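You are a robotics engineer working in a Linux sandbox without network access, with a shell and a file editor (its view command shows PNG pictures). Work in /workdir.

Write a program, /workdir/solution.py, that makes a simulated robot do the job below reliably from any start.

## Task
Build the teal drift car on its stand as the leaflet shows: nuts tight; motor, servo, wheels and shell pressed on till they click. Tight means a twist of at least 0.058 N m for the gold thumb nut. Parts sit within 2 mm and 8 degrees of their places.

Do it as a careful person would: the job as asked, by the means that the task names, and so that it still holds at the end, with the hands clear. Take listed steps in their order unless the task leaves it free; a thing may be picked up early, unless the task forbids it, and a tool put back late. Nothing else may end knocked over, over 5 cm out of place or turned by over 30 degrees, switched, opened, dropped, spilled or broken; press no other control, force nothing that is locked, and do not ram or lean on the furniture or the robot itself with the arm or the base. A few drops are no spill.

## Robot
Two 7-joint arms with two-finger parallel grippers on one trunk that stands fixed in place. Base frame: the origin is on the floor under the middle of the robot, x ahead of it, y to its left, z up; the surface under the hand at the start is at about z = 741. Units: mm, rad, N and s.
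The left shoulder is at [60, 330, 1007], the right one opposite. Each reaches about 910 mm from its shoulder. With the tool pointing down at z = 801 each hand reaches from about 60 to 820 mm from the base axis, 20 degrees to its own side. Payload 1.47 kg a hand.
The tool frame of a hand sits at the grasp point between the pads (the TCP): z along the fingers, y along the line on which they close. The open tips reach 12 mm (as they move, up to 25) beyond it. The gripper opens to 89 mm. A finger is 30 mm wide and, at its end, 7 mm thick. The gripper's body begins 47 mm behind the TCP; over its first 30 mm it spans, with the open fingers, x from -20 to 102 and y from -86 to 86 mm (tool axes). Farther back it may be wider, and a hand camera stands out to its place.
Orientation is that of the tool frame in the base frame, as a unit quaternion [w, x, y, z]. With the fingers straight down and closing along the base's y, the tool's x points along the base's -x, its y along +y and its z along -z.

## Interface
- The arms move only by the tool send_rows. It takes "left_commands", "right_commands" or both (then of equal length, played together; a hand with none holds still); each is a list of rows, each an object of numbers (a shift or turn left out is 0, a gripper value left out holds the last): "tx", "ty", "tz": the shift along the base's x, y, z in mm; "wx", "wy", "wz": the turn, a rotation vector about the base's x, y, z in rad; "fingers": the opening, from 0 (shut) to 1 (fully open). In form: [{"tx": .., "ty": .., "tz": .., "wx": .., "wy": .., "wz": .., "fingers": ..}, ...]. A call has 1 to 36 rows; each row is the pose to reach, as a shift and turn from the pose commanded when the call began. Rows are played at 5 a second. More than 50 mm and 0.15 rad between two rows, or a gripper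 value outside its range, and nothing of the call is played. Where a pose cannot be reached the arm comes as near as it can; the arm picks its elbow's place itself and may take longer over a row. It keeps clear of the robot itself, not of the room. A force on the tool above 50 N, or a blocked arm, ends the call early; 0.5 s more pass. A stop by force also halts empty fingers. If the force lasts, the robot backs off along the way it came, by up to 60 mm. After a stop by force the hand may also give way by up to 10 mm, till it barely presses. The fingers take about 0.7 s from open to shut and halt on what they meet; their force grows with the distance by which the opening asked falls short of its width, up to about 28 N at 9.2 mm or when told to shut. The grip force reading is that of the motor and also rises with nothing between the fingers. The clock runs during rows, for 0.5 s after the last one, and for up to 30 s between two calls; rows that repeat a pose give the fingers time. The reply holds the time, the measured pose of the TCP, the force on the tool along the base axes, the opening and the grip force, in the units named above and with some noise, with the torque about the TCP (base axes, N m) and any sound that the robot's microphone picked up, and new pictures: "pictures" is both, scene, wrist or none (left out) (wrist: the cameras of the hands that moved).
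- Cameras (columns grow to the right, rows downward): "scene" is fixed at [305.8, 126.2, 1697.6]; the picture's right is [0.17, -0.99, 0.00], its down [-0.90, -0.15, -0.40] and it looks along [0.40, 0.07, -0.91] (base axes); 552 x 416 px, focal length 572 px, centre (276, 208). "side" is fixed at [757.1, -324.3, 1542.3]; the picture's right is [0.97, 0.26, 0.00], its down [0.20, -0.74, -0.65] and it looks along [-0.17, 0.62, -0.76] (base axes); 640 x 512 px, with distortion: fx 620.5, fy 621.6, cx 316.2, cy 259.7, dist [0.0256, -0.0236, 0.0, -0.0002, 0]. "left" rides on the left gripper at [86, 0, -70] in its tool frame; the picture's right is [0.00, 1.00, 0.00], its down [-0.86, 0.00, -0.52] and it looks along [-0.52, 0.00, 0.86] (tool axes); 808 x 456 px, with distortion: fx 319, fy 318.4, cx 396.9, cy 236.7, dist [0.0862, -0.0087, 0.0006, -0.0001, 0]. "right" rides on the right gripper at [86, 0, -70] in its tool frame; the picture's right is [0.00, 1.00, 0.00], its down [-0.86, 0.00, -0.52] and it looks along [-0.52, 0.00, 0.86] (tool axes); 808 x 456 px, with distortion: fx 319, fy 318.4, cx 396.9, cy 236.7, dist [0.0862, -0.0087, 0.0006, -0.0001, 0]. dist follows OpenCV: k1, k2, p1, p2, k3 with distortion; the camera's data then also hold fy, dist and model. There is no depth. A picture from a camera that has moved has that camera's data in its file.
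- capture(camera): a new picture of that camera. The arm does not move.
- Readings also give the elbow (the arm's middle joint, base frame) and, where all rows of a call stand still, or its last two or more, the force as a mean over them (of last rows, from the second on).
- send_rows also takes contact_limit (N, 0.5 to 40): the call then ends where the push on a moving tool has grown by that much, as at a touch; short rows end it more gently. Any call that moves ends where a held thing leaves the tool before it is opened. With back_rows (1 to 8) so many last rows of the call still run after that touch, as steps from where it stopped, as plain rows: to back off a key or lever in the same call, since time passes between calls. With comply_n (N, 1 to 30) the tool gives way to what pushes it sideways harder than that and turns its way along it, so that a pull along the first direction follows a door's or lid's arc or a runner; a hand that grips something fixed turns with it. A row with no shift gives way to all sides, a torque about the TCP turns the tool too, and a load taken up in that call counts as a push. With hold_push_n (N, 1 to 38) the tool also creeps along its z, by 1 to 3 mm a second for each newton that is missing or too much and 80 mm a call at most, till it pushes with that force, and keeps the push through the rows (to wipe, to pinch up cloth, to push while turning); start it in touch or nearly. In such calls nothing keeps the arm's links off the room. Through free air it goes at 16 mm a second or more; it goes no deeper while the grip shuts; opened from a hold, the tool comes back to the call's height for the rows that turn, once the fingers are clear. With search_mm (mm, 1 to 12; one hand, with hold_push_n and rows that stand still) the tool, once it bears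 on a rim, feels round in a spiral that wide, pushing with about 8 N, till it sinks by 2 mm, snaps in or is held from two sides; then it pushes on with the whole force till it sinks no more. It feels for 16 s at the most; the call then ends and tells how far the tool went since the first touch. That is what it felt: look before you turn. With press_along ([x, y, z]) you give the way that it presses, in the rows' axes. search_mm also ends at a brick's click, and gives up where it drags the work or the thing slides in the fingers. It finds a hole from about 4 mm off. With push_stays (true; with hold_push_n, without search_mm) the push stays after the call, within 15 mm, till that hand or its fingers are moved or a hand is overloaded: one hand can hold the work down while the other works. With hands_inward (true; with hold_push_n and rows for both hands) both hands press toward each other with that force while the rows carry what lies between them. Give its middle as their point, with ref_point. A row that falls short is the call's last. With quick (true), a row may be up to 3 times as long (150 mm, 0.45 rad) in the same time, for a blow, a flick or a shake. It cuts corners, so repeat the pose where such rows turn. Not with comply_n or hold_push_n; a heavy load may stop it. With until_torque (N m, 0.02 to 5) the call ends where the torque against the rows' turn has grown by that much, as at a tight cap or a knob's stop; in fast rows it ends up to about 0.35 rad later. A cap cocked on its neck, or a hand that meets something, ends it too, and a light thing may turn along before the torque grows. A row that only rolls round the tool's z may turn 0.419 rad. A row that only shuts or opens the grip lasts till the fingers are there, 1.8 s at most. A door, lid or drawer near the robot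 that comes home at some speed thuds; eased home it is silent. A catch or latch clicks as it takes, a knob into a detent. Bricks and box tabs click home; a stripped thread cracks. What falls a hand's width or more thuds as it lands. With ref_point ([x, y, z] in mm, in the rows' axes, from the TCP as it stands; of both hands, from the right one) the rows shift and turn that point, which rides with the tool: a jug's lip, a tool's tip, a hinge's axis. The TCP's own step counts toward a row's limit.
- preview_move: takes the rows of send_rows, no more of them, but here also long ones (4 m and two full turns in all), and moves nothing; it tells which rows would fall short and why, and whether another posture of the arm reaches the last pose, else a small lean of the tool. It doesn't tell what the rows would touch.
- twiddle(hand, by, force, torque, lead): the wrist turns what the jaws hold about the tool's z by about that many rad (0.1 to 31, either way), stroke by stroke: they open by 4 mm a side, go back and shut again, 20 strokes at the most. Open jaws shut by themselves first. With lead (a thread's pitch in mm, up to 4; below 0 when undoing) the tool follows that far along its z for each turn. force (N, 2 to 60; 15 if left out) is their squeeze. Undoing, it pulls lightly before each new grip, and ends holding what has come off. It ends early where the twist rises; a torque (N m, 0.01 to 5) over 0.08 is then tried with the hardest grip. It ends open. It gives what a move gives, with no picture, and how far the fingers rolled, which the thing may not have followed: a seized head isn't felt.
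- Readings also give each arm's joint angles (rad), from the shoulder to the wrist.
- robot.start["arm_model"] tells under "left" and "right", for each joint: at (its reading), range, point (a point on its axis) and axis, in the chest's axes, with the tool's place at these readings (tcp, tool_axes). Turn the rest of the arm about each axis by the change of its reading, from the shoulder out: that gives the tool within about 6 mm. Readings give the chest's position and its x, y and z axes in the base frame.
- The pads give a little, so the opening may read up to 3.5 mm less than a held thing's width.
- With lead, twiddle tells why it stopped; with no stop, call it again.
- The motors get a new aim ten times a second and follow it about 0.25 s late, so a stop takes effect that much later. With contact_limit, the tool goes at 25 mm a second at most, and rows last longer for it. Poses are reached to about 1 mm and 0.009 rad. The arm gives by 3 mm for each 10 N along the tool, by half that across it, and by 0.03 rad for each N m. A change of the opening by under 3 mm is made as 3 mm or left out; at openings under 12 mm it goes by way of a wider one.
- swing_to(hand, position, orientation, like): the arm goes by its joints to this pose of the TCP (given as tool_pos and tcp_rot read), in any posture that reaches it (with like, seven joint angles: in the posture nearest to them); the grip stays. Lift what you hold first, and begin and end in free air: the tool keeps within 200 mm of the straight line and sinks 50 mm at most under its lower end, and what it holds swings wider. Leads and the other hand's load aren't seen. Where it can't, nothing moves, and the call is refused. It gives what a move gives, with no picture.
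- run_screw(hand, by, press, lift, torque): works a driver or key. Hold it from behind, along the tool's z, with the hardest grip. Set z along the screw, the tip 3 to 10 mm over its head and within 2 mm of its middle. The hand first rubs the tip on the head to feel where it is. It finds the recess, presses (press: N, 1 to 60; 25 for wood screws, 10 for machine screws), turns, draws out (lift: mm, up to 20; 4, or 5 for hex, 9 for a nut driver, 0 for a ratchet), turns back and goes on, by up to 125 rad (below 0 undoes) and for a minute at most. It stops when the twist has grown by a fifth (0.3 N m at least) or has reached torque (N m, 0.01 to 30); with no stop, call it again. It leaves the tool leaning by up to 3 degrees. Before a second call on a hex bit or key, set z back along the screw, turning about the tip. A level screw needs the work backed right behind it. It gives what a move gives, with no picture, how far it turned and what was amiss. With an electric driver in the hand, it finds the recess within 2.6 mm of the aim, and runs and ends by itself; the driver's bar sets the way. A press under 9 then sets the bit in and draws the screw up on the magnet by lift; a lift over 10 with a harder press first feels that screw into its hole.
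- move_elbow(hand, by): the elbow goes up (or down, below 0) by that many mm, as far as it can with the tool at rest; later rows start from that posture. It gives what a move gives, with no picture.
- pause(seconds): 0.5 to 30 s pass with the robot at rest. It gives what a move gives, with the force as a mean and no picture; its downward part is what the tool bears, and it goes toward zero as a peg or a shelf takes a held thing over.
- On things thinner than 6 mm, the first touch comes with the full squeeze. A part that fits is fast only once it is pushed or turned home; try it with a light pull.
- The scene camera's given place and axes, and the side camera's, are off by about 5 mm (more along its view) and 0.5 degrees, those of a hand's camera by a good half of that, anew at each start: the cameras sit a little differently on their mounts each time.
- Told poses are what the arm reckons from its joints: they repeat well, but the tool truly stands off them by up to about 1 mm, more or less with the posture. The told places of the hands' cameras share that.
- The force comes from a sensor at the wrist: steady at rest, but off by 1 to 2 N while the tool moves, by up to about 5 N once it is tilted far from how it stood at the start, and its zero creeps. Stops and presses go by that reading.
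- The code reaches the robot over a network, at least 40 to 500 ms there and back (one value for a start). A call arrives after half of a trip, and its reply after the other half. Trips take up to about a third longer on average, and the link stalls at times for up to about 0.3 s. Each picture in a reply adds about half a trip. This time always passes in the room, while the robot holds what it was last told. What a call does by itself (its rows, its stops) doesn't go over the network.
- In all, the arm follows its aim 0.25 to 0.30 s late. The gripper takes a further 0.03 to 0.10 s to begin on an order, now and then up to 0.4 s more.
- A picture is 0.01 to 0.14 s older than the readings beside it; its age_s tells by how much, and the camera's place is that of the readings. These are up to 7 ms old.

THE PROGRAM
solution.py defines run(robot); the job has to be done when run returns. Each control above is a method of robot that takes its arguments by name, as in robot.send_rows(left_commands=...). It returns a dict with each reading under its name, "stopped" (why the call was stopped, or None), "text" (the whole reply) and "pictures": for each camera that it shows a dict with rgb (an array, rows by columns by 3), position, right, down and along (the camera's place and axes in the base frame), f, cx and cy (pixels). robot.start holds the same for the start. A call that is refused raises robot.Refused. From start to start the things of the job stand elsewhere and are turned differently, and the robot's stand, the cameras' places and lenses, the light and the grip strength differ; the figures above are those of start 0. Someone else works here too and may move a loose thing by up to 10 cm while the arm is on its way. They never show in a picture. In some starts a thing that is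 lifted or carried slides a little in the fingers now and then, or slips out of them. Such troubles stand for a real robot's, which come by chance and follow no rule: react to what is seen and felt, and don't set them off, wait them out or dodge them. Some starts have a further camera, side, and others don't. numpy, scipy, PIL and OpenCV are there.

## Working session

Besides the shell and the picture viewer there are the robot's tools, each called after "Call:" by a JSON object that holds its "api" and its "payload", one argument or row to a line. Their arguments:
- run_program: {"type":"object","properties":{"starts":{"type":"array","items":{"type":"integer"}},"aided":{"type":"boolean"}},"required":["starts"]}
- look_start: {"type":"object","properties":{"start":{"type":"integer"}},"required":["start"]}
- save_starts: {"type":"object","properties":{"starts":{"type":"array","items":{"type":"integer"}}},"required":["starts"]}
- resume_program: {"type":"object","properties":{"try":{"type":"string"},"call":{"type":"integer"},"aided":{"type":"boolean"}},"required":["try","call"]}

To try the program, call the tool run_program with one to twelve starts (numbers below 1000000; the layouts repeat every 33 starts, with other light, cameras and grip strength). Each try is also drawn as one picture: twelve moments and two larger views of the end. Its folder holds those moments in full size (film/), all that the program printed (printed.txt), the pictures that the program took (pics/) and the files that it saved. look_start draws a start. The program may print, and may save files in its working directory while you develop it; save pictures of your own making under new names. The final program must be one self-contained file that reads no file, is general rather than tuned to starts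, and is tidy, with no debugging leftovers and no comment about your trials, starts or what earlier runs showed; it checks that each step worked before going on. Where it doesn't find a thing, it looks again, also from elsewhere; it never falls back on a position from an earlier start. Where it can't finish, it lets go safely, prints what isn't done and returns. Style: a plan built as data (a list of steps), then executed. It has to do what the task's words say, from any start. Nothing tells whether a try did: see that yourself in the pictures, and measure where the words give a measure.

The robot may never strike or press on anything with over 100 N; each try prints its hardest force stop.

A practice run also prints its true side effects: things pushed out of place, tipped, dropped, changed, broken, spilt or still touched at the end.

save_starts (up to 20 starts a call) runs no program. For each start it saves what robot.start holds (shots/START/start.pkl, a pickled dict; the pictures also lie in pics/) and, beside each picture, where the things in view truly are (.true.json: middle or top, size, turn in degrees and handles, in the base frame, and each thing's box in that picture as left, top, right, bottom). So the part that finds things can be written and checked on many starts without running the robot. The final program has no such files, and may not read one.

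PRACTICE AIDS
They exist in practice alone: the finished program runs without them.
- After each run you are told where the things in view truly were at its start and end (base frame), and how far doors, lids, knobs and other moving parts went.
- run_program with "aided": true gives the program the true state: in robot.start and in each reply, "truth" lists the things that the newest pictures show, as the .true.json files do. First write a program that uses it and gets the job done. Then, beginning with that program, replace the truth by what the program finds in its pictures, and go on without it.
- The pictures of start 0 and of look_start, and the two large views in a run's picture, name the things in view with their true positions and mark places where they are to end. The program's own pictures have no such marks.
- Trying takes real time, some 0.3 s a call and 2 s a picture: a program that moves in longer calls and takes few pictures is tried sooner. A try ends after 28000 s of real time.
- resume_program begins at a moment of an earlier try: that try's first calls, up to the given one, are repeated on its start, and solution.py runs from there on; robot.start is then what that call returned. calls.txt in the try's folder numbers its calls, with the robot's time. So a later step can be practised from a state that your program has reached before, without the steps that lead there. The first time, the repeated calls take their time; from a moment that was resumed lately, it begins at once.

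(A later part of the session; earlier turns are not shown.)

```bash
cd /workdir && cat src/g_find.py; cat exp.py dev0.py dev1.py dev2.py
```

```text
# ---------------------------------------------------------------- finding things

LEAST_EVIDENCE, GOOD_EVIDENCE = 0.2, 0.35
MIRRORING = {'gold'}
TELLING = 5  # how much more a small piece of another colour counts: it tells which way round a part lies


def sampled(image, pixels):
    pixels = pixels.astype(np.float32)
    return cv2.remap(image, pixels[..., 0], pixels[..., 1], cv2.INTER_LINEAR)


def find_car(views, around, reach, step):
    """The chassis as a dark cross with two blue blocks on it, within reach of a place."""
    def grid(xs, ys, z):
        return [(x, y, z) for x in xs for y in ys]

    blocks = grid((-50, -41, 42, 50), (-6, 0, 6), 14.9)
    plate = grid((-68, -58, -32, -8, 12, 34, 62), (-10, 10), FLOOR) + grid((-8, 12), (-19, 19), FLOOR)
    beside = grid((-80, 80), (-10, 10), 0) + grid((-62, 66), (-25, 25), 0)
    places = np.array(grid(*[np.arange(-reach, reach, step)] * 2, 0)) + around
    scores = sum(sign * sampled(view.match(colour), view.project(places[:, None] + points)).mean(1) for view in views
                 for sign, colour, points in ((2, 'azure', blocks), (1, 'black', plate), (-1, 'black', beside)))
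    return fit_edges(views, CHASSIS.shape, pose(places[scores.argmax()]), (3, 3, 1, 0.5, 0.5, 3))


def fill(image, pixels, value):
    cv2.fillConvexPoly(image, cv2.convexHull(np.round(16 * pixels).astype(np.int32)), value, shift=4)


def outlines(view, shape, frame):
    """Each solid of a shape with its corners in the picture, the farthest first."""
    corners = apply(frame, shape.corners)
    stops = np.cumsum([solid.ends.size // 3 for solid in shape.solids])[:-1]
    parts = zip(shape.solids, np.split(corners, stops), np.split(view.project(corners), stops))
    return sorted(parts, key=lambda part: -np.linalg.norm(part[1].mean(0) - view.eye))


class Search:
    """Looks for one kind of part by its colours. What known things cover above that level, or in the same colour,
    counts for nothing."""

    def __init__(self, kind, views, screens, level):
        self.kind, self.views, self.screens, self.open = kind, views, screens, {}
        self.colours = sorted({solid.colour for solid in kind.shape.solids} & {*PAINTS, 'black'})
        for view in views:
            self.open[view] = np.ones(view.size[::-1], np.float32)
            for screen in view.screens + screens:
                for solid, corners, pixels in outlines(view, *screen):
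                    if corners[:, 2].max() > level or solid.colour == kind.colour:
                        fill(self.open[view], pixels, 0)

    def evidence(self, view, frame, reach=0):
        """For each shift of up to `reach` px: the pixels for the part less those against it, and how many show."""
        parts = outlines(view, self.kind.shape, frame)
        pixels = np.vstack([part[2] for part in parts])
        low, high = np.floor(pixels.min(0)).astype(int) - 4, np.ceil(pixels.max(0)).astype(int) + 5
        labels = np.zeros((high - low)[::-1], np.uint8)
        for solid, _, pixels in parts:
            fill(labels, pixels - low, 2 + self.colours.index(solid.colour) if solid.colour in self.colours else 1)
        for patch in self.kind.shape.patches:
            if patch.normal @ (apply(inv(frame), view.eye) - patch.outline[0]) > 0:
                fill(labels, view.project(apply(frame, patch.outline)) - low, 1)
        rim = (cv2.dilate(labels, np.ones((7, 7))) > 0) & (labels == 0)

        def crop(image):
            return cv2.warpAffine(image, np.c_[np.eye(2), reach - low], tuple(high - low + 2 * reach), flags=0)

        def summed(values, mask):
            return cv2.matchTemplate(shown * values, mask.astype(np.float32), cv2.TM_CCORR)

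        shown = crop(self.open[view])
        total = 0
        for k, colour in enumerate(self.colours):
            match = crop(view.match(colour))
            weight = 1 if colour in (self.kind.colour, 'black') else TELLING
            total += weight * summed(match if colour in MIRRORING else 1.5 * match - 0.5, labels == 2 + k)
        return total - summed(crop(view.match(self.kind.colour)), rim), summed(1, labels > 1)

    def score(self, frame):
        """The evidence of all views in square mm, and as a share of what should show."""
        middle, sums = apply(frame, self.kind.middle), np.zeros(2)
        for view in self.views:
            if (abs(view.project(middle) / view.size - 0.5) < 0.52).all():
                sums += np.ravel(self.evidence(view, frame)) / view.scale(middle) ** 2
        return sums[0], sums[0] / (sums[1] + 0.15 * self.kind.area)

    def blobs(self, level):
        """Patches of the part's colour, the largest first: their view and their middle on that level."""
        found = []
        for view in self.views:
            mask = cv2.morphologyEx((view.match(self.kind.colour) * self.open[view] > 0.5).astype(np.uint8),
                                    cv2.MORPH_OPEN, np.ones((2, 2)))
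            _, _, stats, centres = cv2.connectedComponentsWithStats(cv2.morphologyEx(mask, cv2.MORPH_CLOSE, np.ones((4, 4))))
            places = view.on_level(centres, level)
            shares = stats[:, 4] / view.scale(places) ** 2 / self.kind.area
            found += [(share, view, place) for share, place in zip(shares[1:], places[1:]) if 0.2 < share < 3]
        return [blob[1:] for blob in sorted(found, key=lambda blob: -min(blob[0], 1 / blob[0]))]

    def guesses(self, view, frames, count=4):
        """The likeliest of these poses in one view, each moved on its level to where it fits best."""
        found = []
        for frame in frames:
            middle = apply(frame, self.kind.middle)
            reach = int(0.35 * self.kind.size * view.scale(middle))
            _, best, _, at = cv2.minMaxLoc(self.evidence(view, frame, reach)[0])
            found.append((best, shifted(frame, view.on_level(view.project(middle) + at - reach, middle[2])[0] - middle)))
        return self.unlike([frame for _, frame in sorted(found, key=lambda guess: -guess[0])], count)

    def placed(self, place, turns, reach, views, floor):
        """The part in each of these turns, moved within reach of a place to where it fits the views best; best first."""
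        offsets = np.array(list(itertools.product(np.linspace(-reach, reach, 17), repeat=3)))
        shifts = [np.round(view.project(place + offsets) - view.project(place)).astype(int) for view in views]
        found = []
        for turn in turns:
            frame = pose(place - turn @ self.kind.middle, turn)
            total = -100 * np.maximum(floor - 1 - apply(frame, self.kind.shape.corners)[:, 2].min() - offsets[:, 2], 0)
            for view, shift in zip(views, shifts):
                far = abs(shift).max()
                total += self.evidence(view, frame, far)[0][shift[:, 1] + far, shift[:, 0] + far] / view.scale(place) ** 2
            found.append((total.max(), shifted(frame, offsets[total.argmax()])))
        return [frame for _, frame in sorted(found, key=lambda guess: -guess[0])]

    def unlike(self, frames, count):
        """The first of these poses that are turned differently from one another."""
        chosen = []
        for frame in frames:
            if len(chosen) < count and all(self.kind.apart(frame, other)[1] > 0.6 for other in chosen):
                chosen.append(frame)
        return chosen


def settle(room, kind, views, frame, screens, far, lying=True):
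    """Refines the pose of a thing on the table, up to about `far` mm; over the mat's edge it may lie aslant."""
    middle = apply(frame, kind.middle)
    level = lying and not -kind.size / 2 < room.mat_margin(middle) < 3
    spread = freedoms(frame, (far, far, 0.2, 0.3, 0.3, 3 * far) if level else (far, far, 1, 4, 4, 3 * far))
    reach = far * max(view.scale(middle) for view in views if view.shows(middle)[0] or view is views[-1])
    return fit_edges(views, kind.shape, frame, spread, screens, np.geomspace(max(reach, 2.5), 1.5, 4))[0]


def evidence(kind, views, frame, screens=()):
    """The share of a part's colours that shows where it would be in that pose."""
    return Search(kind, views, list(screens), apply(frame, kind.middle)[2]).score(frame)[1]


def spokes_side(views, frame, screens):
    """Above zero where the white spokes of a wheel are on the side that its z points to; the other face is dark."""
    rings, total = np.vstack([circle(0 * Z, radius, 2, 24) for radius in (2, 4, 6, 8)]), 0
    for view in views:
        facing = unit(apply(inv(frame), view.eye))[2]
        points = apply(frame, np.c_[rings, np.full(len(rings), 4.25 * np.sign(facing))])
        if abs(facing) > 0.2 and view.shows(points, screens).all():
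            total += facing * np.clip(sampled(view.hsv()[2], view.project(points)[None]).mean() - 0.31, -0.12, 0.12)
    return total


def find_in_rack(room, rack, views):
    """The wheels that stand in a rack."""
    screens = room.screens(rack)
    frames = [rack.frame @ pose((x, 0, 16.45), X * np.pi / 2) for x in both(22.1)]
    frames = [frame for frame in frames if evidence(WHEEL, views, frame, screens) > LEAST_EVIDENCE]
    sides = np.array([spokes_side(views, frame, screens) for frame in frames])
    return [Thing(WHEEL, frame @ (UPRIGHT if side + 0.3 * sides.sum() > 0 else OVER), list(views), rack)
            for frame, side in zip(frames, sides)]


def find_lying(room, kind, views, count, rests):
    """Up to that many things of a kind that lie on the table in one of these ways, the surest first."""
    if count <= 0:
        return []
    screens = room.screens()
    level = room.level + kind.middle[2] - kind.shape.corners[:, 2].min() + max(rest[2, 3] for rest in rests)
    search, found = Search(kind, views, screens, level), []

    def known(place, things):
        return any(np.linalg.norm((place - thing.middle)[:2]) < 0.5 * kind.size for thing in things)

    for view, place in search.blobs(level):
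        if not room.holds(place) or known(place, [thing for share, thing in found if share > GOOD_EVIDENCE]):
            continue
        place[2] = room.surface(place)
        options = []
        for rest in rests:
            yaws = np.arange(0, 360 / kind.spins if abs(rest[2, 2]) > 0.9 else 360, 15) * DEG
            options += search.guesses(view, [laid(kind, rest, place, yaw) for yaw in yaws], 2)
        scored = sorted(((*search.score(frame), frame) for frame in options), key=lambda option: -option[0])
        if scored[0][1] > LEAST_EVIDENCE / 2:
            options = [settle(room, kind, views, frame, screens, 2.5) for _, _, frame in scored[:3]]
            frame = max(options, key=lambda frame: search.score(frame)[0] * (1 + 0.05 * (frame[2, 2] > 0.9)))
            found.append((search.score(frame)[1], Thing(kind, frame, list(views))))
    chosen = []
    for share, thing in sorted(found, key=lambda pair: -pair[0]):
        if share > GOOD_EVIDENCE and not known(thing.middle, chosen):
            chosen.append(thing)
    return chosen[:count]


def orientations(kind, step):
    """Turns, that many degrees apart, over all the ways in which a part can lie."""
    tilts = np.arange(0, 181 if any(rest is OVER for rest in kind.rests) else 91, step) * DEG
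    return [rot(Z * yaw) @ rot(X * tilt) @ rot(Z * spin * DEG) for tilt in tilts
            for yaw in np.linspace(0, 2 * np.pi, max(round(360 / step * np.sin(tilt)), 1), endpoint=False)
            for spin in np.arange(0, 360 / kind.spins, step)]


def suspects(room, kind, views):
    """Places on the table or on the car where a lost part may lie, the likeliest first."""
    found, chosen = [], []
    for level in (room.level + 8, room.car[2, 3] + 8, room.car[2, 3] + 20):
        search, tried = Search(kind, views, room.screens(), level), []
        for _, place in search.blobs(level):
            there = room.holds(place) if level < room.car[2, 3] else (abs(place - room.car[:3, 3]) < (85, 40, 99)).all()
            seen = [view for view in views if view.shows(place)[0]]
            if there and len(tried) < 12 and all(np.linalg.norm(place - other) > 12 for other in tried):
                tried.append(place)
                frame = search.placed(place, orientations(kind, 45), 8, seen, room.surface(place))[0]
                found.append((search.score(frame)[1], apply(frame, kind.middle)))
    for share, place in sorted(found, key=lambda pair: -pair[0]):
        if share > LEAST_EVIDENCE / 2 and all(np.linalg.norm(place - other) > kind.size for other in chosen):
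            chosen.append(place)
            note('   suspect', share, place)  # DEV
    return chosen


def find_fallen(room, kind, views, place):
    """The pose of a part that lies in any way near a place, from close views, and the evidence for it."""
    screens = room.screens()
    search, options = Search(kind, views, screens, place[2] + 3), []
    nearby = [rot(0.2 * np.array(way)) for way in itertools.product((0, -1, 1), (0, -1, 1), (0, -1, 1)[:1 + 2 * (kind.spins < 3)])]
    for frame in search.unlike(search.placed(place, orientations(kind, 30), 12, views, room.level - 2), 5):
        frame = search.placed(apply(frame, kind.middle), [frame[:3, :3] @ turn for turn in nearby], 4, views, room.level - 2)[0]
        frame, share = fit_edges(views, kind.shape, frame, (1.5, 1.5, 1.5, 8, 8, 8), screens, (4, 3, 2, 1.5))
        options.append((search.score(frame), share, frame))
    return options


def experiment(robot):
    job = Builder(robot); route.job = job; job.find_stand(); room, arm = job.room, job.left
    rng = np.random.default_rng(start_number())
    for k in (0, 1, 2, 3, 4, 5, 6, 7, 8, 9, 10, 12):
        seat = PLAN[k].seat; kind = seat.kind; note('==', kind.name)
        try:
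            things = [t for t in room.things if t.kind is kind and not getattr(t, 'done', 0)]
            takes = [s for t in things[:2] for g in kind.grips for s in take_stances(arm, room, t, g, *grasps(kind, g, range(-30, 31, 10), (-6, 0, 6)))[:1]]
            if not takes: continue
            st = min(takes, key=lambda s: s.cost + rng.uniform(0, 2))
            if not job.take(st): continue
            thing = arm.load
            racks = [t for t in room.things if t.kind in (RACK, REST)]
            for _ in range(60):
                mode = rng.choice(['mat', 'car', 'rack'], p=[0.6, 0.2, 0.2] if kind not in (WHEEL, DECK) else [0.3, 0.1, 0.6])
                if kind is SHELL and mode == 'rack': continue
                spot = free_spots(room, thing, arm.model.shoulder)[rng.integers(3)][0] + Z * (kind.size / 2 + 12) if mode == 'mat' else \
                    room.car[:3, 3] + [rng.uniform(-55, 30), rng.uniform(-6, 6), 32 + kind.size / 4] if mode == 'car' else racks[rng.integers(len(racks))].middle + [*rng.uniform(-12, 12, 2), 22 + kind.size / 3]
                turn = rot(Z * rng.uniform(-3, 3)) @ FINGERS_DOWN @ rot(Y * rng.choice([-1, 1]) * rng.uniform(0.9, 1.3) * (1 if mode == 'mat' else 0.5)) @ rot(X * rng.uniform(-0.3, 0.3))
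                tool = pose(spot - turn @ apply(thing.held, kind.middle), turn)
                ob = room.obstacles()
                if ob.clearance(hand_spans(thing.grip.width, min(thing.grip.width + 15, 88)), tool[None])[0] > 3 and ob.clearance(kind.spans, (tool @ thing.held)[None])[0] > 3 and np.isfinite(arm_costs(arm, room, tool[None], shifted(tool, 40 * Z)[None])[0][0]):
                    job.go(arm, shifted(tool, 40 * Z)); arm.move(tool); break
            note('DROP', mode)
            job.let_go(arm, 15); room.things.remove(thing)
            arm.move(shifted(arm.aim, 40 * Z))
        except Trouble as t:
            note('TROUBLE', t); job.rise(arm)
            if arm.load: job.let_go(arm, 15)
            if st.thing in room.things: room.things.remove(st.thing)
        try:
            views = job.look_from(arm, TABLE_SIGHTS + CAR_SIGHTS)
            for v in views: keep(v, 'survey', kind=kind.name)
            checkpoint(job, f'lost{keep.n}')
            for place in suspects(room, kind, views)[:1]:
                near = job.look_round(place, kind.size)
                options = find_fallen(room, kind, near, place)
                frame = max(options, key=lambda o: o[0][0])[2]
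                note('found', fmt(frame), apply(frame, kind.middle), [(np.array(o[0]), round(o[1], 2)) for o in options])
                t = Thing(kind, frame); t.done = 1; room.things.append(t)
        except Exception as t:
            note('TROUBLE', traceback.format_exc()); job.rise(arm)


# ---- development layer
import pickle, time, os, sys, traceback
np.set_printoptions(precision=2, suppress=True, linewidth=220)


CAP = 2400


class Spy:
    step = 0

    def __init__(self, robot):
        self.real, self.log, self.count, self.truth = robot, [], 0, robot.start.get('truth')
        self.start, self.Refused = robot.start, robot.Refused
        self.time, self.last = robot.start['time_s'], robot.start; self.t0 = self.time

    def __getattr__(self, name):
        def call(**kw):
            if self.time - self.t0 > CAP: raise SystemError('time cap')
            reply = getattr(self.real, name)(**kw)
            self.count += 1
            self.log.append((name, kw, {k: v for k, v in reply.items() if k != 'pictures'}))
            if reply.get('truth'):
                self.truth = reply['truth']
            if 'left_tool_pos' in reply:
                self.last, self.time = reply, reply['time_s']
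            if reply.get('heard'): note('   HEARD', reply['heard'])
            return reply
        return call

    def save(self):
        pickle.dump(self.log, open('log.pkl', 'wb'))


def truth_things(T):
    K={'controller':CONTROLLER,'battery':BATTERY,'bumper':BUMPER,'deck':DECK,'motor':MOTOR,'servo':SERVO,'nut':NUT,'rack':RACK,'kit wheel':WHEEL,'shell':SHELL}
    out=[];car=None
    for t in T:
        c=np.array(t['centre'],float); yaw=t['yaw']*DEG; z=t['foot_top_z'][0]
        if 'chassis' in t['name']: car=pose((c[0],c[1],z)); continue
        k=next((v for n,v in K.items() if n in t['name']),None)
        if k is None or k is RACK or 'start' in t['name'] or 'rest' in t['name']: continue
        if k in (DECK,SHELL,RACK): yaw+=np.pi/2
        f=pose((c[0],c[1],z),Z*yaw)
        if k is MOTOR: f=f@pose((-2.2,0,0))
        if k is WHEEL: f=pose(c,rot(Z*yaw)@rot(-X*np.pi/2))
        out.append(Thing(k,f))
        if k is DECK: out.append(Thing(REST,shifted(f,-11.05*Z)))
    for sg in (1,-1):
        w=[t for t in out if t.kind is WHEEL and t.frame[1,2]*sg>0]
        if len(w)==2: out.append(Thing(RACK,pose((w[0].frame[:3,3]+w[1].frame[:3,3])/2-16*Z,Z*heading(w[0].frame[:3,0]))))
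    return car,out


def true_room(s):
    import glob, json
    T=[]
    for f in glob.glob(f'/workdir/shots/{s%33}/pics/*.true.json'):
        for t in json.load(open(f))['things']:
            if not any(u['centre']==t['centre'] for u in T): T.append(t)
    CARS={9:(655,125),17:(655,125),18:(655,175),21:(655,125),22:(655,125),24:(655,125),27:(655,125),31:(655,175)}
    car,th=truth_things(T)
    if car is None: car=pose((*CARS[s%33],797))
    room=Room(car); room.things=th
    return room


def start_number():
    return int(os.getcwd().split('start')[-1].split('_')[0])


def fmt(frame):
    return f'{frame[:3,3]} {rotvec(frame)/DEG}'


def keep(view, tag, **extra):
    keep.n = getattr(keep, 'n', 0) + 1
    pickle.dump(dict(rgb=view.rgb, told=view.told, frame=view.frame, tool=view.tool, focal=view.focal, centre=view.centre, dist=view.dist, tag=tag, **extra), open(f'view{keep.n:03d}.pkl', 'wb'))




def note(*words):
    text = ' '.join(f'{w:.2f}' if isinstance(w, (float, np.floating)) else str(w) for w in words)
    spy = getattr(note, 'spy', None)
    if spy is None: return
    with open('notes.txt', 'a') as f: f.write(f'[{spy.count} {spy.time:.0f}s] {text}\n')


def note_stock(job, views):
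    for v in views: keep(v, 'survey', level=job.room.level, car=job.room.car, width=job.left.width)
    note('stock', ' '.join(f'{t.kind.name[:5]}({t.middle[0]:.0f},{t.middle[1]:.0f},{t.middle[2]:.0f}{"" if t.frame[2,2]>.9 or t.support else " TIPPED"})' for t in job.room.things if not t.seat))


def note_take(job, st):
    g = st.grasp; loc = (st.grip.face.mean(0) - g[:3, 3]) @ g[:3, :3]
    note(f' take {st.thing.kind.name} {st.arm.hand} at {st.thing.middle} cost {st.cost:.1f} axis {st.grip.axis} off {-loc[0]:.0f} depth {tip_depth(st.grip.width)-loc[2]:.1f} tilt {np.degrees(np.arccos(min(1,-st.path[0][2,2]))):.0f} open +{st.opening-st.grip.width:.0f}')


def all_kinds(): return {k.name: k for k in list(globals().values()) if isinstance(k, Kind)}


def checkpoint(job, tag):
    spy = job.robot; th = job.room.things
    st = dict(car=job.room.car, level=job.room.level, fallen=[k.name for k in job.fallen], step=getattr(spy, 'step', 0), model=spy.start['arm_model'], count=spy.count,
              things=[dict(kind=t.kind.name, frame=t.frame, held=t.held, support=th.index(t.support) if t.support in th else None, grip=next((k for k, g in enumerate(t.kind.grips) if g is t.grip), None),
                           seat=next((k for k, s in enumerate(PLAN) if s.seat is t.seat), None)) for t in th],
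              arms={a.hand: dict(mount=a.mount, calibrated=a.calibrated, bias=a.bias, aim=a.aim, opening=a.opening, zero=a.zero, sounds=list(a.sounds), load=th.index(a.load) if a.load else None) for a in job.arms})
    pickle.dump(st, open(f'state_{spy.count:04d}_{tag}.pkl', 'wb'))


def restore(robot, path):
    st = pickle.load(open(path, 'rb'))
    robot.start = dict(robot.start, arm_model=st['model']); robot.count = st['count']
    robot.start['chest position'] = [0, 0, 1007]
    job = Builder(robot); kinds = all_kinds()
    job.room = Room(st['car']); job.room.level = st['level']; job.fallen = {kinds[n] for n in st['fallen']}
    th = job.room.things = [Thing(kinds[d['kind']], d['frame'], held=d['held'], grip=None if d['grip'] is None else kinds[d['kind']].grips[d['grip']], seat=None if d['seat'] is None else PLAN[d['seat']].seat) for d in st['things']]
    for t, d in zip(th, st['things']): t.support = None if d['support'] is None else th[d['support']]
    for a in job.arms:
        d = st['arms'][a.hand]
        for k, v in d.items(): setattr(a, k, v)
        a.load = None if d['load'] is None else th[d['load']]
        a.note(robot.start)
    return job, st['step']


real_run, real_carry = run, Builder.carry_out


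real_route = route


def route(arm, room, goal, joints):
    try:
        return real_route(arm, room, goal, joints)
    except Trouble:
        checkpoint(route.job, 'route'); pickle.dump((arm.hand, goal, joints), open(f'goal_{route.job.robot.count:04d}.pkl', 'wb'))
        raise


def dev_carry(self, step, *a, **k):
    self.robot.step = next(k for k, s in enumerate(PLAN) if s is step)
    note('==', step.text); route.job = self
    if self.room: checkpoint(self, f'step{self.robot.step}')
    return real_carry(self, step, *a, **k)


Builder.carry_out = dev_carry


def run(robot):
    robot = note.spy = Spy(robot); t0 = time.time()
    try:
        globals().get('experiment', real_run)(robot)
    except Exception:
        traceback.print_exc(file=sys.stdout); note(traceback.format_exc())
    note('END cpu', time.process_time(), 'wall', time.time() - t0)
    robot.save()
```

```bash
cd /workdir && sed -n 1,300p src/h_steps.py
```

```text
# ---------------------------------------------------------------- looking round

def sight(eye, target, right):
    """The tool's pose that puts its camera at the eye, looking at the target."""
    along = unit(np.subtract(target, eye))
    right = unit(right - along * (right @ along))
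    return pose(eye, np.array([right, np.cross(along, right), along]).T) @ inv(CAMERA)


TABLE_SIGHTS = [sight((-130, 140, 215), (-155, 140, -55), -Y), sight((40, 130, 225), (40, 130, -55), -Y),
                sight((30, -130, 225), (30, -130, -55), -Y), sight((-130, -140, 215), (-155, -140, -55), -Y)]
CAR_SIGHTS = [sight((0, 75, 125), (0, 0, 0), X), sight((0, -75, 125), (0, 0, 0), -X)]
FURTHER_SIGHTS = [sight((-100, -250, 215), (-100, -280, -55), -Y), sight((-230, 0, 200), (-260, 0, -55), -Y),
                  sight((-170, 0, 130), (-60, 0, -55), -Y), sight((90, 220, 200), (170, 260, -55), -Y),
                  sight((110, 0, 190), (130, 0, -55), -Y), sight((40, -170, 200), (160, -240, -55), -Y)]
RIGHT_SIGHTS = [sight((-120, -200, 150), (-120, -200, -55), -Y), sight((-60, -200, 120), (-60, -240, -55), X),
                sight((-60, -270, 120), (-60, -200, -55), -X)]
STOCK = {SHELL: 1, DECK: 1, RACK: 2, REST: 1, BATTERY: 1, BUMPER: 1, CONTROLLER: 1, SERVO: 1, MOTOR: 1, NUT: 2, WHEEL: 4}


class Scout:
    """Moves the arms through the room, and keeps the room up to date from what they see."""

    def __init__(self, robot):
        self.robot, self.room, self.fallen = robot, None, set()
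        self.arms = self.left, self.right = Arm(robot, 'left'), Arm(robot, 'right')

    def travel(self, arm, goal, joints):
        """Swings an arm to a pose; with a load, a short way at a time."""
        for frame, posture in route(arm, self.room, goal, joints):
            places = arm.model.forward(np.linspace(arm.joints, posture, 9))[0][:, :3, 3]
            pieces = int(np.linalg.norm(np.diff(places, axis=0), axis=1).sum() // 70) + 1 if arm.load else 1
            postures = np.linspace(arm.joints, posture, pieces + 1)[1:]
            for piece in zip([*arm.model.forward(postures)[0][:-1], frame], postures):
                arm.swing(*piece)

    def go(self, arm, tool):
        """Takes the tool to a pose, if the arm can be there."""
        costs, postures = arm_costs(arm, self.room, tool[None], tool[None])
        if np.isfinite(costs[0]):
            self.travel(arm, tool, postures[0])
        return np.isfinite(costs[0])

    def park(self, arm):
        place = (400, -400, 1000) if arm is self.right else (400, self.room.car[1, 3] + 150, 1000)
        if np.linalg.norm(arm.tool[:3, 3] - place) > 10:
            self.go(arm, pose(place, FINGERS_DOWN))

    def rise(self, arm):
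        if arm.tool[2, 3] < self.room.car[2, 3] + 70:
            arm.move(shifted(arm.tool, 30 * Z), speed=40, contact_limit=8)

    def look_from(self, arm, sights):
        """Pictures from those of the sights, given from the car, that the arm can take."""
        if not arm.load and arm.opening < WIDEST:
            arm.grip(WIDEST)
        return [arm.look() for tool in sights if self.go(arm, shifted(tool, self.room.car[:3, 3]))]

    def calibrate(self, arm, sights):
        views = self.look_from(arm, sights)
        arm.mount, level, count = calibrate(views, self.room.level)
        if count < 200:
            raise Trouble('the grid of the mat does not show')
        for view in views:
            view.frame = view.told @ arm.mount
        arm.calibrated = True
        note('calibrated', arm.hand, step_between(np.eye(4), arm.mount), level, count, len(views))  # DEV
        return views, level

    def make_ready(self, arm):
        """Takes the other arm out of the way, and gets to know this one's camera."""
        self.park(self.left if arm is self.right else self.right)
        if not arm.calibrated:
            self.calibrate(arm, RIGHT_SIGHTS)

    def look_round(self, place, size):
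        """Pictures of a place from close by and from all round, by the arm that is better placed for it."""
        plans = {arm: viewpoints(arm, self.room, place, size) for arm in self.arms}
        arm, views = min(plans, key=lambda arm: plans[arm][0] + 10 * (arm is self.right)), []
        self.make_ready(arm)
        arm.grip(WIDEST)
        for stop in plans[arm][1]:
            self.travel(arm, *stop)
            views.append(arm.look())
            keep(views[-1], 'round', place=place)  # DEV
        self.park(self.right)
        return views

    def find_stand(self):
        """Finds the chassis, first roughly from the fixed camera, then from close by."""
        if self.room:
            self.park(self.left)
        scene = View(self.robot.capture(camera='scene')['pictures']['scene'])
        car, _ = find_car([scene], (660, 150, TABLE_LEVEL + Room.STAND_HEIGHT), 180, 3)
        self.room = Room(pose((*car[:2, 3], TABLE_LEVEL + Room.STAND_HEIGHT)))
        self.park(self.right)
        views, level = self.calibrate(self.left, TABLE_SIGHTS + CAR_SIGHTS)
        car, _ = find_car(views, (*car[:2, 3], level + Room.STAND_HEIGHT), 45, 1)
        car, share = max((fit_edges(views[-2:], CHASSIS.shape, shifted(car, (x, y, 0)), (1, 1, 1, 0.5, 0.5, 1),
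                                    reaches=(4, 3, 2, 1.5, 1.2)) for x in (-2.5, 0, 2.5) for y in (-5, -2.5, 0, 2.5, 5)),
                         key=lambda fit: fit[1])
        note('car', fmt(car), share)  # DEV
        if share < 0.5:
            raise Trouble('the chassis is not found')
        self.room.car, self.room.level = car, level
        self.take_stock(views)

    def rests(self, kind):
        return [rest for rest in kind.rests if kind in self.fallen or rest[2, 2] > 0.9 or rest is kind.rests[0]]

    def take_stock(self, views=None):
        """Finds all that is not yet on the car. Where something is missing, it looks again from elsewhere."""
        room = self.room
        views = views or self.look_from(self.left, TABLE_SIGHTS + CAR_SIGHTS)
        for sights in ([], FURTHER_SIGHTS):
            views += self.look_from(self.left, sights)
            room.things = [thing for thing in room.things if thing.seat or thing is self.left.load]
            for kind, count in STOCK.items():
                for thing in find_lying(room, kind, views, count - room.count(kind), self.rests(kind)):
                    room.things.append(thing)
                    if kind is RACK:
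                        room.things += find_in_rack(room, thing, views)
                    elif kind is DECK and thing.frame[2, 3] > room.level + 6:
                        thing.support = Thing(REST, shifted(thing.frame, -DECK.rests[1][:3, 3]), list(views))
                        room.things.append(thing.support)
            note_stock(self, views)  # DEV
            if all(room.count(kind) >= count for kind, count in STOCK.items() if kind.grips):
                return

    def shows(self, thing, view):
        note('  shows', evidence(thing.kind, [view], thing.frame, self.room.screens(thing, thing.support)))  # DEV
        return evidence(thing.kind, [view], thing.frame, self.room.screens(thing, thing.support)) > LEAST_EVIDENCE / 2

    def confirm(self, thing, view):
        """Checks from close by that a thing lies where it was seen, and which way round."""
        room, kind, support = self.room, thing.kind, thing.support
        screens = room.screens(thing, support)
        if not self.shows(thing, view):
            raise Trouble(f'the {kind.name} is not where it was')
        views = thing.views = thing.views + [view]
        if kind is WHEEL and support:
            before = support.frame
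            support.frame = settle(room, RACK, support.views + [view], before, room.screens(support), 2)
            for wheel in room.things:
                if wheel.support is support:
                    wheel.frame = support.frame @ inv(before) @ wheel.frame
        else:
            about = pose(thing.middle)
            starts = [thing.frame] + [about @ pose(turn=Z * np.pi) @ inv(about) @ thing.frame] * (kind.spins == 1)
            options = [settle(room, kind, views, frame, screens, 2.5) for frame in starts]
            note('  options', [round(evidence(kind, [view], frame, screens), 2) for frame in options])  # DEV
            thing.frame = max(options, key=lambda frame: evidence(kind, [view], frame, screens))
            if support:
                support.frame = shifted(thing.frame, -DECK.rests[1][:3, 3])
        if kind is WHEEL and spokes_side(views, thing.frame, screens) < -0.03:
            thing.frame = thing.frame @ OVER

    def refit_car(self, *views):
        """The chassis as it shows in these views; it has some play on its stand."""
        load = self.left.load
        screens = [(thing.kind.shape, thing.frame) for thing in self.room.things if thing.seat]
        screens += [(load.kind.shape, views[0].tool @ load.held)] if load else []
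        car, share = fit_edges(views, CHASSIS.shape, self.room.car, (0.5, 0.5, 0.3, 0.2, 0.2, 0.7), screens, (4, 3, 2, 1.5))
        note('  car', step_between(self.room.car, car), share)  # DEV
        return car if share > 0.4 else self.room.car


# ---------------------------------------------------------------- handling parts

IN_HAND, SLID = (0.25, 0.5, 2, 0.5, 1, 0.8), (0.3, 0.5, 2, 0.5, 6, 0.8)
PROBES = [(0, 0), (1.2, 0), (-1.2, 0), (0, 1.2), (0, -1.2), (2.4, 0), (-2.4, 0),
          (1.4, 1.4), (-1.4, -1.4), (1.4, -1.4), (-1.4, 1.4), (0, 0)]


def squared(held, grip):
    """The pose that a thing takes between the pads: in their middle, its faces flat on them."""
    across, middle = held[:3, grip.axis], grip.face.mean(0)
    turn = rot(np.cross(across, Y * np.sign(across[1]))) @ held[:3, :3]
    return pose(apply(held, middle) * [1, 0, 1] - turn @ middle, turn)


def fit_in_hand(view, kind, held):
    """The pose of a held thing: about as it was gripped or, where that shows clearly, slid down between the pads."""
    down, fits = view.tool[:3, :3] @ (view.tool[2, :3] * [-1, 0, -1]), []
    for slide, spread in itertools.product((0, 2.5, 5, 7.5), (IN_HAND, SLID)):
        frame, share = fit_edges([view], kind.shape, shifted(view.tool @ held, slide * down), freedoms(held, spread))
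        fits.append((share / 4 + evidence(kind, [view], frame) - 0.08 * (slide > 0) - 0.14 * (spread is SLID), frame))
    return max(fits, key=lambda fit: fit[0])[1]


class Handler(Scout):
    """Takes parts, lays them down and brings them to their seats."""

    def refit_load(self, arm):
        """Looks how the load sits in the fingers now."""
        thing, view = arm.load, arm.look()
        frame = thing.frame = fit_in_hand(view, thing.kind, thing.held)
        note('  held', (inv(view.tool) @ frame)[:3, 3] - thing.held[:3, 3], rotvec(inv(view.tool) @ frame @ inv(thing.held)) * 100, evidence(thing.kind, [view], frame), arm.width)  # DEV
        keep(view, 'held', kind=thing.kind.name, at=frame, before=view.tool @ thing.held, width=arm.width)  # DEV
        return view, inv(view.tool) @ frame

    def take(self, stance):
        """Takes a thing where it lies. Returns False where a close look calls for another stance."""
        arm, thing, grip, room = stance.arm, stance.thing, stance.grip, self.room
        note_take(self, stance)  # DEV
        arm.grip(stance.opening)
        self.travel(arm, stance.path[-1], stance.joints)
        thing.frame = stance.frame
        self.confirm(thing, arm.look())
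        note('  hover', step_between(stance.frame, thing.frame))  # DEV
        keep(thing.views[-1], 'hover', kind=thing.kind.name, at=thing.frame)  # DEV
        path = thing.frame @ inv(stance.frame) @ stance.path
        clear = hand_costs(room.obstacles(thing), hand_spans(grip.width, stance.opening), path[None], 0)
        if gap(thing.frame, stance.frame)[1] > 0.2 or not np.isfinite(clear[0]):
            return False
        arm.tare()
        if not arm.move(path[2], path[1], contact_limit=5):
            raise Trouble('the hand met something')
        spread = freedoms(thing.frame, (1, 1, 0.1, 0.1, 0.1, 2))
        view, before = arm.look(), thing.frame
        thing.frame, share = fit_edges([view], thing.kind.shape, thing.frame, spread, room.screens(thing), (3, 2, 1.5))
        note('  near', step_between(before, thing.frame), share)  # DEV
        keep(view, 'near', kind=thing.kind.name, at=thing.frame)  # DEV
        if not self.shows(thing, view):
            raise Trouble(f'the {thing.kind.name} is not where it was')
        path = thing.frame @ inv(stance.frame) @ stance.path
        arm.tare()
        arm.move(shifted(path[0], -Z * bool(room.pinch(thing))), speed=20, contact_limit=4)
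        reached = gap(arm.tool, path[0])[0] < 2
        note('  down', step_between(path[0], arm.tool), arm.force, arm.stopped and 'stop')  # DEV
        if reached:
            arm.grip(grip.width - 10)
        if not reached or not -5 < arm.width - grip.width < 3:
            note('  width', arm.width)  # DEV
            arm.grip(stance.opening)
            arm.move(*path[1:])
            raise Mishap(f'the fingers missed the {thing.kind.name}')
        thing.held, thing.grip = squared(inv(arm.tool) @ thing.frame, grip), grip
        thing.support, thing.views, arm.load = None, [], thing
        arm.move(*path[1:], speed=60)
        return True

    def let_go(self, arm, spare):
        thing, arm.load = arm.load, None
        arm.grip(max(arm.width, thing.grip.width) + spare)
        thing.held = None

    def lay(self, stance):
        """Lays the load down, by touch."""
        arm, thing = stance.arm, stance.arm.load
        self.travel(arm, stance.path[-1], stance.joints)
        _, held = self.refit_load(arm)
        goal = stance.frame @ inv(held)
        arm.tare()
        if arm.move(shifted(goal, 8 * Z), contact_limit=5):
            arm.tare()
            arm.move(shifted(goal, -2 * Z), speed=12, contact_limit=2.5)
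        note('  laid', step_between(goal, arm.tool), arm.force, arm.stopped and 'stop')  # DEV
        path = goal @ inv(stance.path[0]) @ stance.path[1:]
        if arm.tool[2, 3] > goal[2, 3] + 4:
            arm.move(*path)
            raise Trouble('something lies where the part was to be laid')
        thing.frame = shifted(stance.frame, (arm.tool - goal)[:3, 3] * [1, 1, 0])
        self.let_go(arm, 8)
        arm.move(*path, speed=60)
        if stance.settles:
            self.fallen.add(thing.kind)
            self.park(self.right)
            self.take_stock()

    def put_down(self, arm):
        """Lays the load on the table, whichever way up the grasp allows."""
        thing = arm.load
        lays = [stance for rest in thing.kind.rests if not rest[2, 3] and abs(rest[2, thing.grip.axis]) < 0.5
                for stance in lay_stances(arm, self.room, thing, rest, thing.grip, inv(thing.held)[None], np.zeros(1),
                                          self.left.model.shoulder)]
        if not lays:
            raise Trouble(f'there is no place to lay the {thing.kind.name}')
        self.lay(min(lays, key=lambda stance: stance.cost))

    def relocate(self, take, lay):
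        self.make_ready(take.arm)
        if self.take(take):
            self.lay(lay)
        self.park(self.right)

    def fetch(self, seat):
        """Gets a part for the seat into the left hand. One that lies awkwardly is first laid somewhere better."""
        room, moved = self.room, False
        for _ in range(6):
            things = [thing for thing in room.things if thing.kind is seat.kind and not thing.seat]
            if not things:
                raise Trouble(f'no {seat.kind.name} is in sight')
            takes = direct_takes(self.left, room, things, seat)
            moves = None
            if not takes or (takes[0].cost > 4.3 and not moved):
                options = (relocation(self.arms, room, thing, rest, thorough) for thorough in (False, True)[:2 - bool(takes)] for thing in things
                           for rest in thing.better_rests() + [thing.rest()] * (not moved))
```

```bash
cd /workdir && sed -n 300,600p src/h_steps.py
```

```text
                           for rest in thing.better_rests() + [thing.rest()] * (not moved))
                moves = next(filter(None, options), None)
            if moves and not (takes and takes[0].cost < moves[0].cost + 1.5):
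                note(' relocating to', fmt(moves[1].frame), moves[1].cost, takes[0].cost if takes else None)  # DEV
                self.relocate(*moves)
                moved = True
            elif not takes:
                break
            elif self.take(takes[0]):
                return
        raise Trouble(f'the {seat.kind.name} cannot be taken')

    def feel(self, seat, goal, out):
        """Moves the load in along the way out till it bears. Returns how far out it still is."""
        arm = self.left

        def depth():
            return (arm.tool - goal)[:3, 3] @ out

        arm.tare()
        if not arm.move(shifted(goal, out * (seat.short or -1)), speed=8, contact_limit=3):
            for _ in range(4):
                if depth() < seat.short + 0.5 or arm.force @ out > 0.7 * seat.push:
                    break
                arm.lean(-out * seat.push, goal)
        note('  felt', (arm.tool - goal)[:3, 3], arm.force, arm.sounds)  # DEV
        return depth()

    def insert(self, seat):
        """Brings the load over its seat by sight and into it by feel. Returns the seat's pose and the tool's there."""
        arm, thing, room = self.left, self.left.load, self.room
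        options = seat_stances(arm, room, thing, seat, inv(thing.held)[None], np.zeros(1), thing.grip.width, least=-1)
        if not options:
            self.put_down(arm)
            raise Trouble(f'the {thing.kind.name} sits badly in the fingers')
        stance, way, out = options[0], seat.way(room.car), room.car[:3, :3] @ seat.out
        place = inv(room.car) @ shifted(stance.frame, -out * seat.short)
        self.travel(arm, stance.path[-1], stance.joints)
        for _ in range(2):
            view, held = self.refit_load(arm)
            frame = self.refit_car(view) @ place
            goal = frame @ inv(held)
            arm.move(shifted(goal, way[1]), speed=40)
        thing.held = held
        checkpoint(self, 'over')  # DEV
        doubt = unit(np.cross(out, np.cross(view.eye - frame[:3, 3], out)))
        depths, arm.sounds = [], []
        for along, across in PROBES:
            aim = shifted(goal, along * doubt + across * np.cross(out, doubt))
            if depths:
                arm.move(shifted(arm.tool, out * (seat.entry + 1.5 - depths[-1])), shifted(aim, way[1]), speed=25)
            depths.append(self.feel(seat, aim, out))
            if min(depths) > seat.entry + 3.5:
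                break
            if depths[-1] < seat.caught or depths[-1] < np.median(depths) - 1.6 or arm.clicked:
                return room.car @ place, aim
        arm.move(shifted(arm.tool, out * (seat.entry + 2.5 - depths[-1])), stance.path[-1], speed=40)
        raise Trouble(f'the {thing.kind.name} does not find its seat')

    def inspect(self, thing, proud=0):
        """Checks that a part sits in its seat, or that much above it. One view tells nothing along its line of
        sight; where it leaves doubt, more are taken."""
        kind, room, views = thing.kind, self.room, [self.left.look()]
        for sights in ([], CAR_SIGHTS):
            views += self.look_from(self.left, sights)
            change = self.refit_car(*views) @ inv(room.car)
            frame = change @ shifted(thing.frame, Z * proud)
            screens = [(shape, change @ at) for shape, at in room.screens(thing)]
            found, share = fit_edges(views, kind.shape, frame, (2, 2, 1.5, 5, 5, 5), screens, (7, 5, 3, 2, 1.5))
            off, ray = apply(found, kind.middle) - apply(frame, kind.middle), unit(views[0].eye - frame[:3, 3])
            distance, angle = np.linalg.norm(off if sights else np.cross(off, ray)), kind.apart(frame, found)[1]
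            shown = evidence(kind, views, found, screens)
            note('  inspect', off, round(distance, 2), round(angle / DEG, 1), share, shown)  # DEV
            keep(views[-1], 'inspect', kind=kind.name, at=found, before=frame)  # DEV
            if shown > LEAST_EVIDENCE and distance < (2.5 if sights else 1.5) and angle < (8 if sights else 6) * DEG:
                return
        thing.frame, thing.seat = found, None
        raise Mishap(f'the {kind.name} does not sit right')


# ---------------------------------------------------------------- making parts fast

TWIST = 0.085
THREAD = 0.7
MOST_TURN = 70


class Builder(Handler):
    """Carries out steps."""

    def push_till_click(self, square, way, most):
        """Pushes harder and harder till it clicks, then eases off."""
        arm = self.left
        for push in range(8, most + 1, 4):
            if arm.clicked:
                break
            arm.lean(way * push, square)
            note('  push', push, (arm.tool - square)[:3, 3], arm.force, arm.sounds)  # DEV
        arm.lean(0 * way, square)
        return arm.clicked

    def push_home(self, step, goal):
        """Clicks a part home while the fingers hold it. A push from the side also holds the car down in its cradle."""
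        out = self.room.car[:3, :3] @ step.seat.out
        if not self.push_till_click(goal, -unit(out + 0.2 * Z), 28):
            self.left.move(*[shifted(goal, by) for by in step.seat.way(self.room.car)], speed=25)
            raise Trouble(f'the {step.seat.kind.name} does not click')

    def press_home(self, step, thing):
        """Clicks a part home under the tips of the shut fingers."""
        arm = self.left
        if arm.clicked:
            return
        yaws, offsets = range(0, 360, 15), np.array([0, -3, 3, -6, 6])
        poses = np.array([pose(step.point + Z * (tip_depth(0) - 0.5), rot(Z * yaw * DEG) @ FINGERS_DOWN) @ pose(X * offset)
                          for yaw in yaws for offset in offsets])
        options = stances(arm, self.room, thing, thing.frame[None], poses, np.tile(abs(offsets) / 12, len(yaws)),
                          hand_spans(0, 0), np.outer((5, 12, 25), Z))
        if not options:
            raise Trouble(f'the {thing.kind.name} cannot be pressed')
        path = options[0].path
        arm.grip(0)
        self.travel(arm, path[-1], options[0].joints)
        path = self.refit_car(arm.look()) @ inv(self.room.car) @ path
        arm.move(path[1])
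        arm.tare()
        arm.move(shifted(path[0], -Z), speed=8, contact_limit=3)
        clicked = self.push_till_click(arm.tool, -Z, 32)
        arm.move(path[2], path[3], speed=40)
        if not clicked:
            raise Trouble(f'the {thing.kind.name} does not click')

    def free_rolls(self, stance, thing, spans):
        """How far the hand may roll either way from a stance."""
        arm, rolls = stance.arm, np.arange(-15, 16) / 10
        tools = np.array([stance.path[0] @ pose(turn=Z * roll) for roll in rolls])
        wrist = stance.joints[6] + rolls * np.sign(arm.model.axes[6] @ arm.model.tool[:3, 2])
        blocked = ((self.room.obstacles(thing).clearance(spans, tools) < 0.5) | (abs(rolls) > 1.45)
                   | (abs(wrist) > arm.model.limits[6, 1] - 0.15))
        return rolls[blocked & (rolls < 0)].max() + 0.1, rolls[blocked & (rolls > 0)].min() - 0.1

    def screw_down(self, step, thing):
        """Turns a nut, stroke by stroke within the room that the fingers have, till it twice bears the twist."""
        arm, grip, room = self.left, replace(NUT.grips[0], depths=(4.5,)), self.room
        opening = grip.width + 8
        options = [(stance, self.free_rolls(stance, thing, hand_spans(grip.width, opening))) for stance in
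                   seat_stances(arm, room, thing, step.seat, *grasps(NUT, grip, (0,), (0,)), grip.width, 2)]
        if not options:
            raise Trouble('the nut cannot be turned')
        stance, (low, high) = max(options, key=lambda option: np.log(np.ptp(option[1]) + 0.01) - 0.2 * option[0].cost)
        arm.grip(opening)
        self.travel(arm, stance.path[-1], stance.joints)
        goal = self.refit_car(arm.look()) @ inv(room.car) @ stance.path[0]
        note('  rolls', low, high, fmt(stance.grasp))  # DEV
        checkpoint(self, 'screw')  # DEV
        arm.tare()
        if not arm.move(goal, speed=25, contact_limit=5):
            raise Trouble('the hand met something')
        borne = 0
        for _ in range(int(MOST_TURN / max(high - low, 0.3))):
            arm.follow(arm.line(arm.aim, goal @ pose(turn=Z * low), 100, 0.4))
            borne = borne + 1 if arm.twiddle(high - low, TWIST, THREAD) else 0
            note('  stroke', (arm.tool - goal)[:3, 3], self.robot.last['text'].split('fingers rolled')[-1].replace('\n', ' '), arm.sounds)  # DEV
            if borne == 2:
                break
        arm.move(shifted(arm.aim, 35 * Z), speed=40)
        if borne < 2:
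            raise Trouble('the nut does not come tight')
        self.inspect(thing)

    def put_on(self, step):
        """Fetches a part, sets it on its seat and lets go of it."""
        arm, seat = self.left, step.seat
        if not arm.load:
            self.fetch(seat)
        thing = arm.load
        frame, goal = self.insert(seat)
        if step.held:
            step.held(self, step, goal)
        else:
            arm.lean(0 * Z, goal)
        self.let_go(arm, 5)
        thing.seat, thing.frame = seat, frame
        arm.move(shifted(arm.aim, 20 * seat.out), shifted(arm.aim, 20 * seat.out * [1, 1, 0] + 35 * Z), speed=40)
        if not step.held:
            self.inspect(thing, step.proud)
        return thing

    def recover(self):
        """Gets the hands clear after some trouble, and finds out where everything is now."""
        for arm in self.arms:
            self.rise(arm)
        if self.right.load:
            self.put_down(self.right)
        self.park(self.right)
        if not self.left.load:
            self.take_stock()

    def carry_out(self, step, attempts=8):
        for attempt in range(attempts):
            try:
                if not self.room or not self.room.things:
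                    self.find_stand()
                elif attempt:
                    self.recover()
                if attempt and attempt % 2 == 0 and self.left.load:
                    self.put_down(self.left)
                thing = next((thing for thing in self.room.things if thing.seat is step.seat), None) or self.put_on(step)
                if step.after:
                    step.after(self, step, thing)
                return True
            except Trouble as trouble:
                print(f'{step.text}: {trouble}')
                if isinstance(trouble, Mishap):
                    self.fallen.add(step.seat.kind)
                note('TROUBLE', trouble)  # DEV
        return False

    def withdraw(self, attempts=3):
        """Lays down what is still held and takes the hands clear."""
        for arm, _ in itertools.product(self.arms, range(attempts)):
            try:
                self.rise(arm)
                if arm.load:
                    self.put_down(arm)
                self.park(arm)
            except Trouble as trouble:
                print(f'withdrawing: {trouble}')


# ---------------------------------------------------------------- the plan

@dataclass
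class Step:
    """A step of the leaflet: where its part goes, and what makes it fast while `held` or `after` letting go.
    Till then it stands `proud` of its seat; `point` is where to press it."""
    text: str
    seat: Seat
    held: object = None
    after: object = None
    proud: float = 0
    point: tuple = (0, 0, 0)


def across_car(x):
    return pose((x, 0, FLOOR), -Z * np.pi / 2)


PLAN = [
    Step('press the motor in', Seat(MOTOR, across_car(62.47), 3.5, 2.7), after=Builder.press_home, proud=1.4, point=(0, 0, 15.85)),
    Step('press the servo in', Seat(SERVO, across_car(-32.07), 3.5, 2.7), after=Builder.press_home, proud=1.4, point=(2, 0, 14.27)),
    Step('set the speed controller in', Seat(CONTROLLER, across_car(12.9), 3.5, 2)),
    Step('set the battery in', Seat(BATTERY, across_car(-5.6), 3.5, 2)),
    Step('set the bumper on its pins', Seat(BUMPER, across_car(-67.55), 11, 5, push=6)),
    Step('set the top deck on its studs', Seat(DECK, pose((np.mean(STUDS), 0, SHOULDER)), 10, 7.3, short=6, grips=2,
                                               pitches=range(-35, 36, 5), offsets=range(-8, 9, 2), push=3)),
    *[Step(f'tighten the {end} nut', Seat(NUT, pose((x, 0, 15.2)), 8.2, 6.2, pitches=(0,), offsets=(0,), push=3),
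           after=Builder.screw_down, proud=4.1) for end, x in zip(('front', 'rear'), STUDS)],
    *[Step(f'press the {end} {side} wheel on',
           Seat(WHEEL, pose((x, s * 26, AXLE_Z), -s * X * np.pi / 2), 6, 3.4, out=s * Y, pitches=range(-130, 131, 10),
                offsets=(0, -4, 4, -8, 8, -12, 12)), held=Builder.push_home)
      for side, s in (('right', 1), ('left', -1)) for end, x in zip(('front', 'rear'), AXLES)],
    Step('press the shell on', Seat(SHELL, pose((-2.1, 0, 4)), 14, 6, offsets=(0, -8, 8)), held=Builder.push_home)]


def run(robot):
    builder, left_to_do = Builder(robot), list(PLAN)
    while left_to_do and builder.carry_out(left_to_do[0]):
        left_to_do.pop(0)
    builder.withdraw()
    for step in left_to_do:
        print(f'not done: {step.text}')
```

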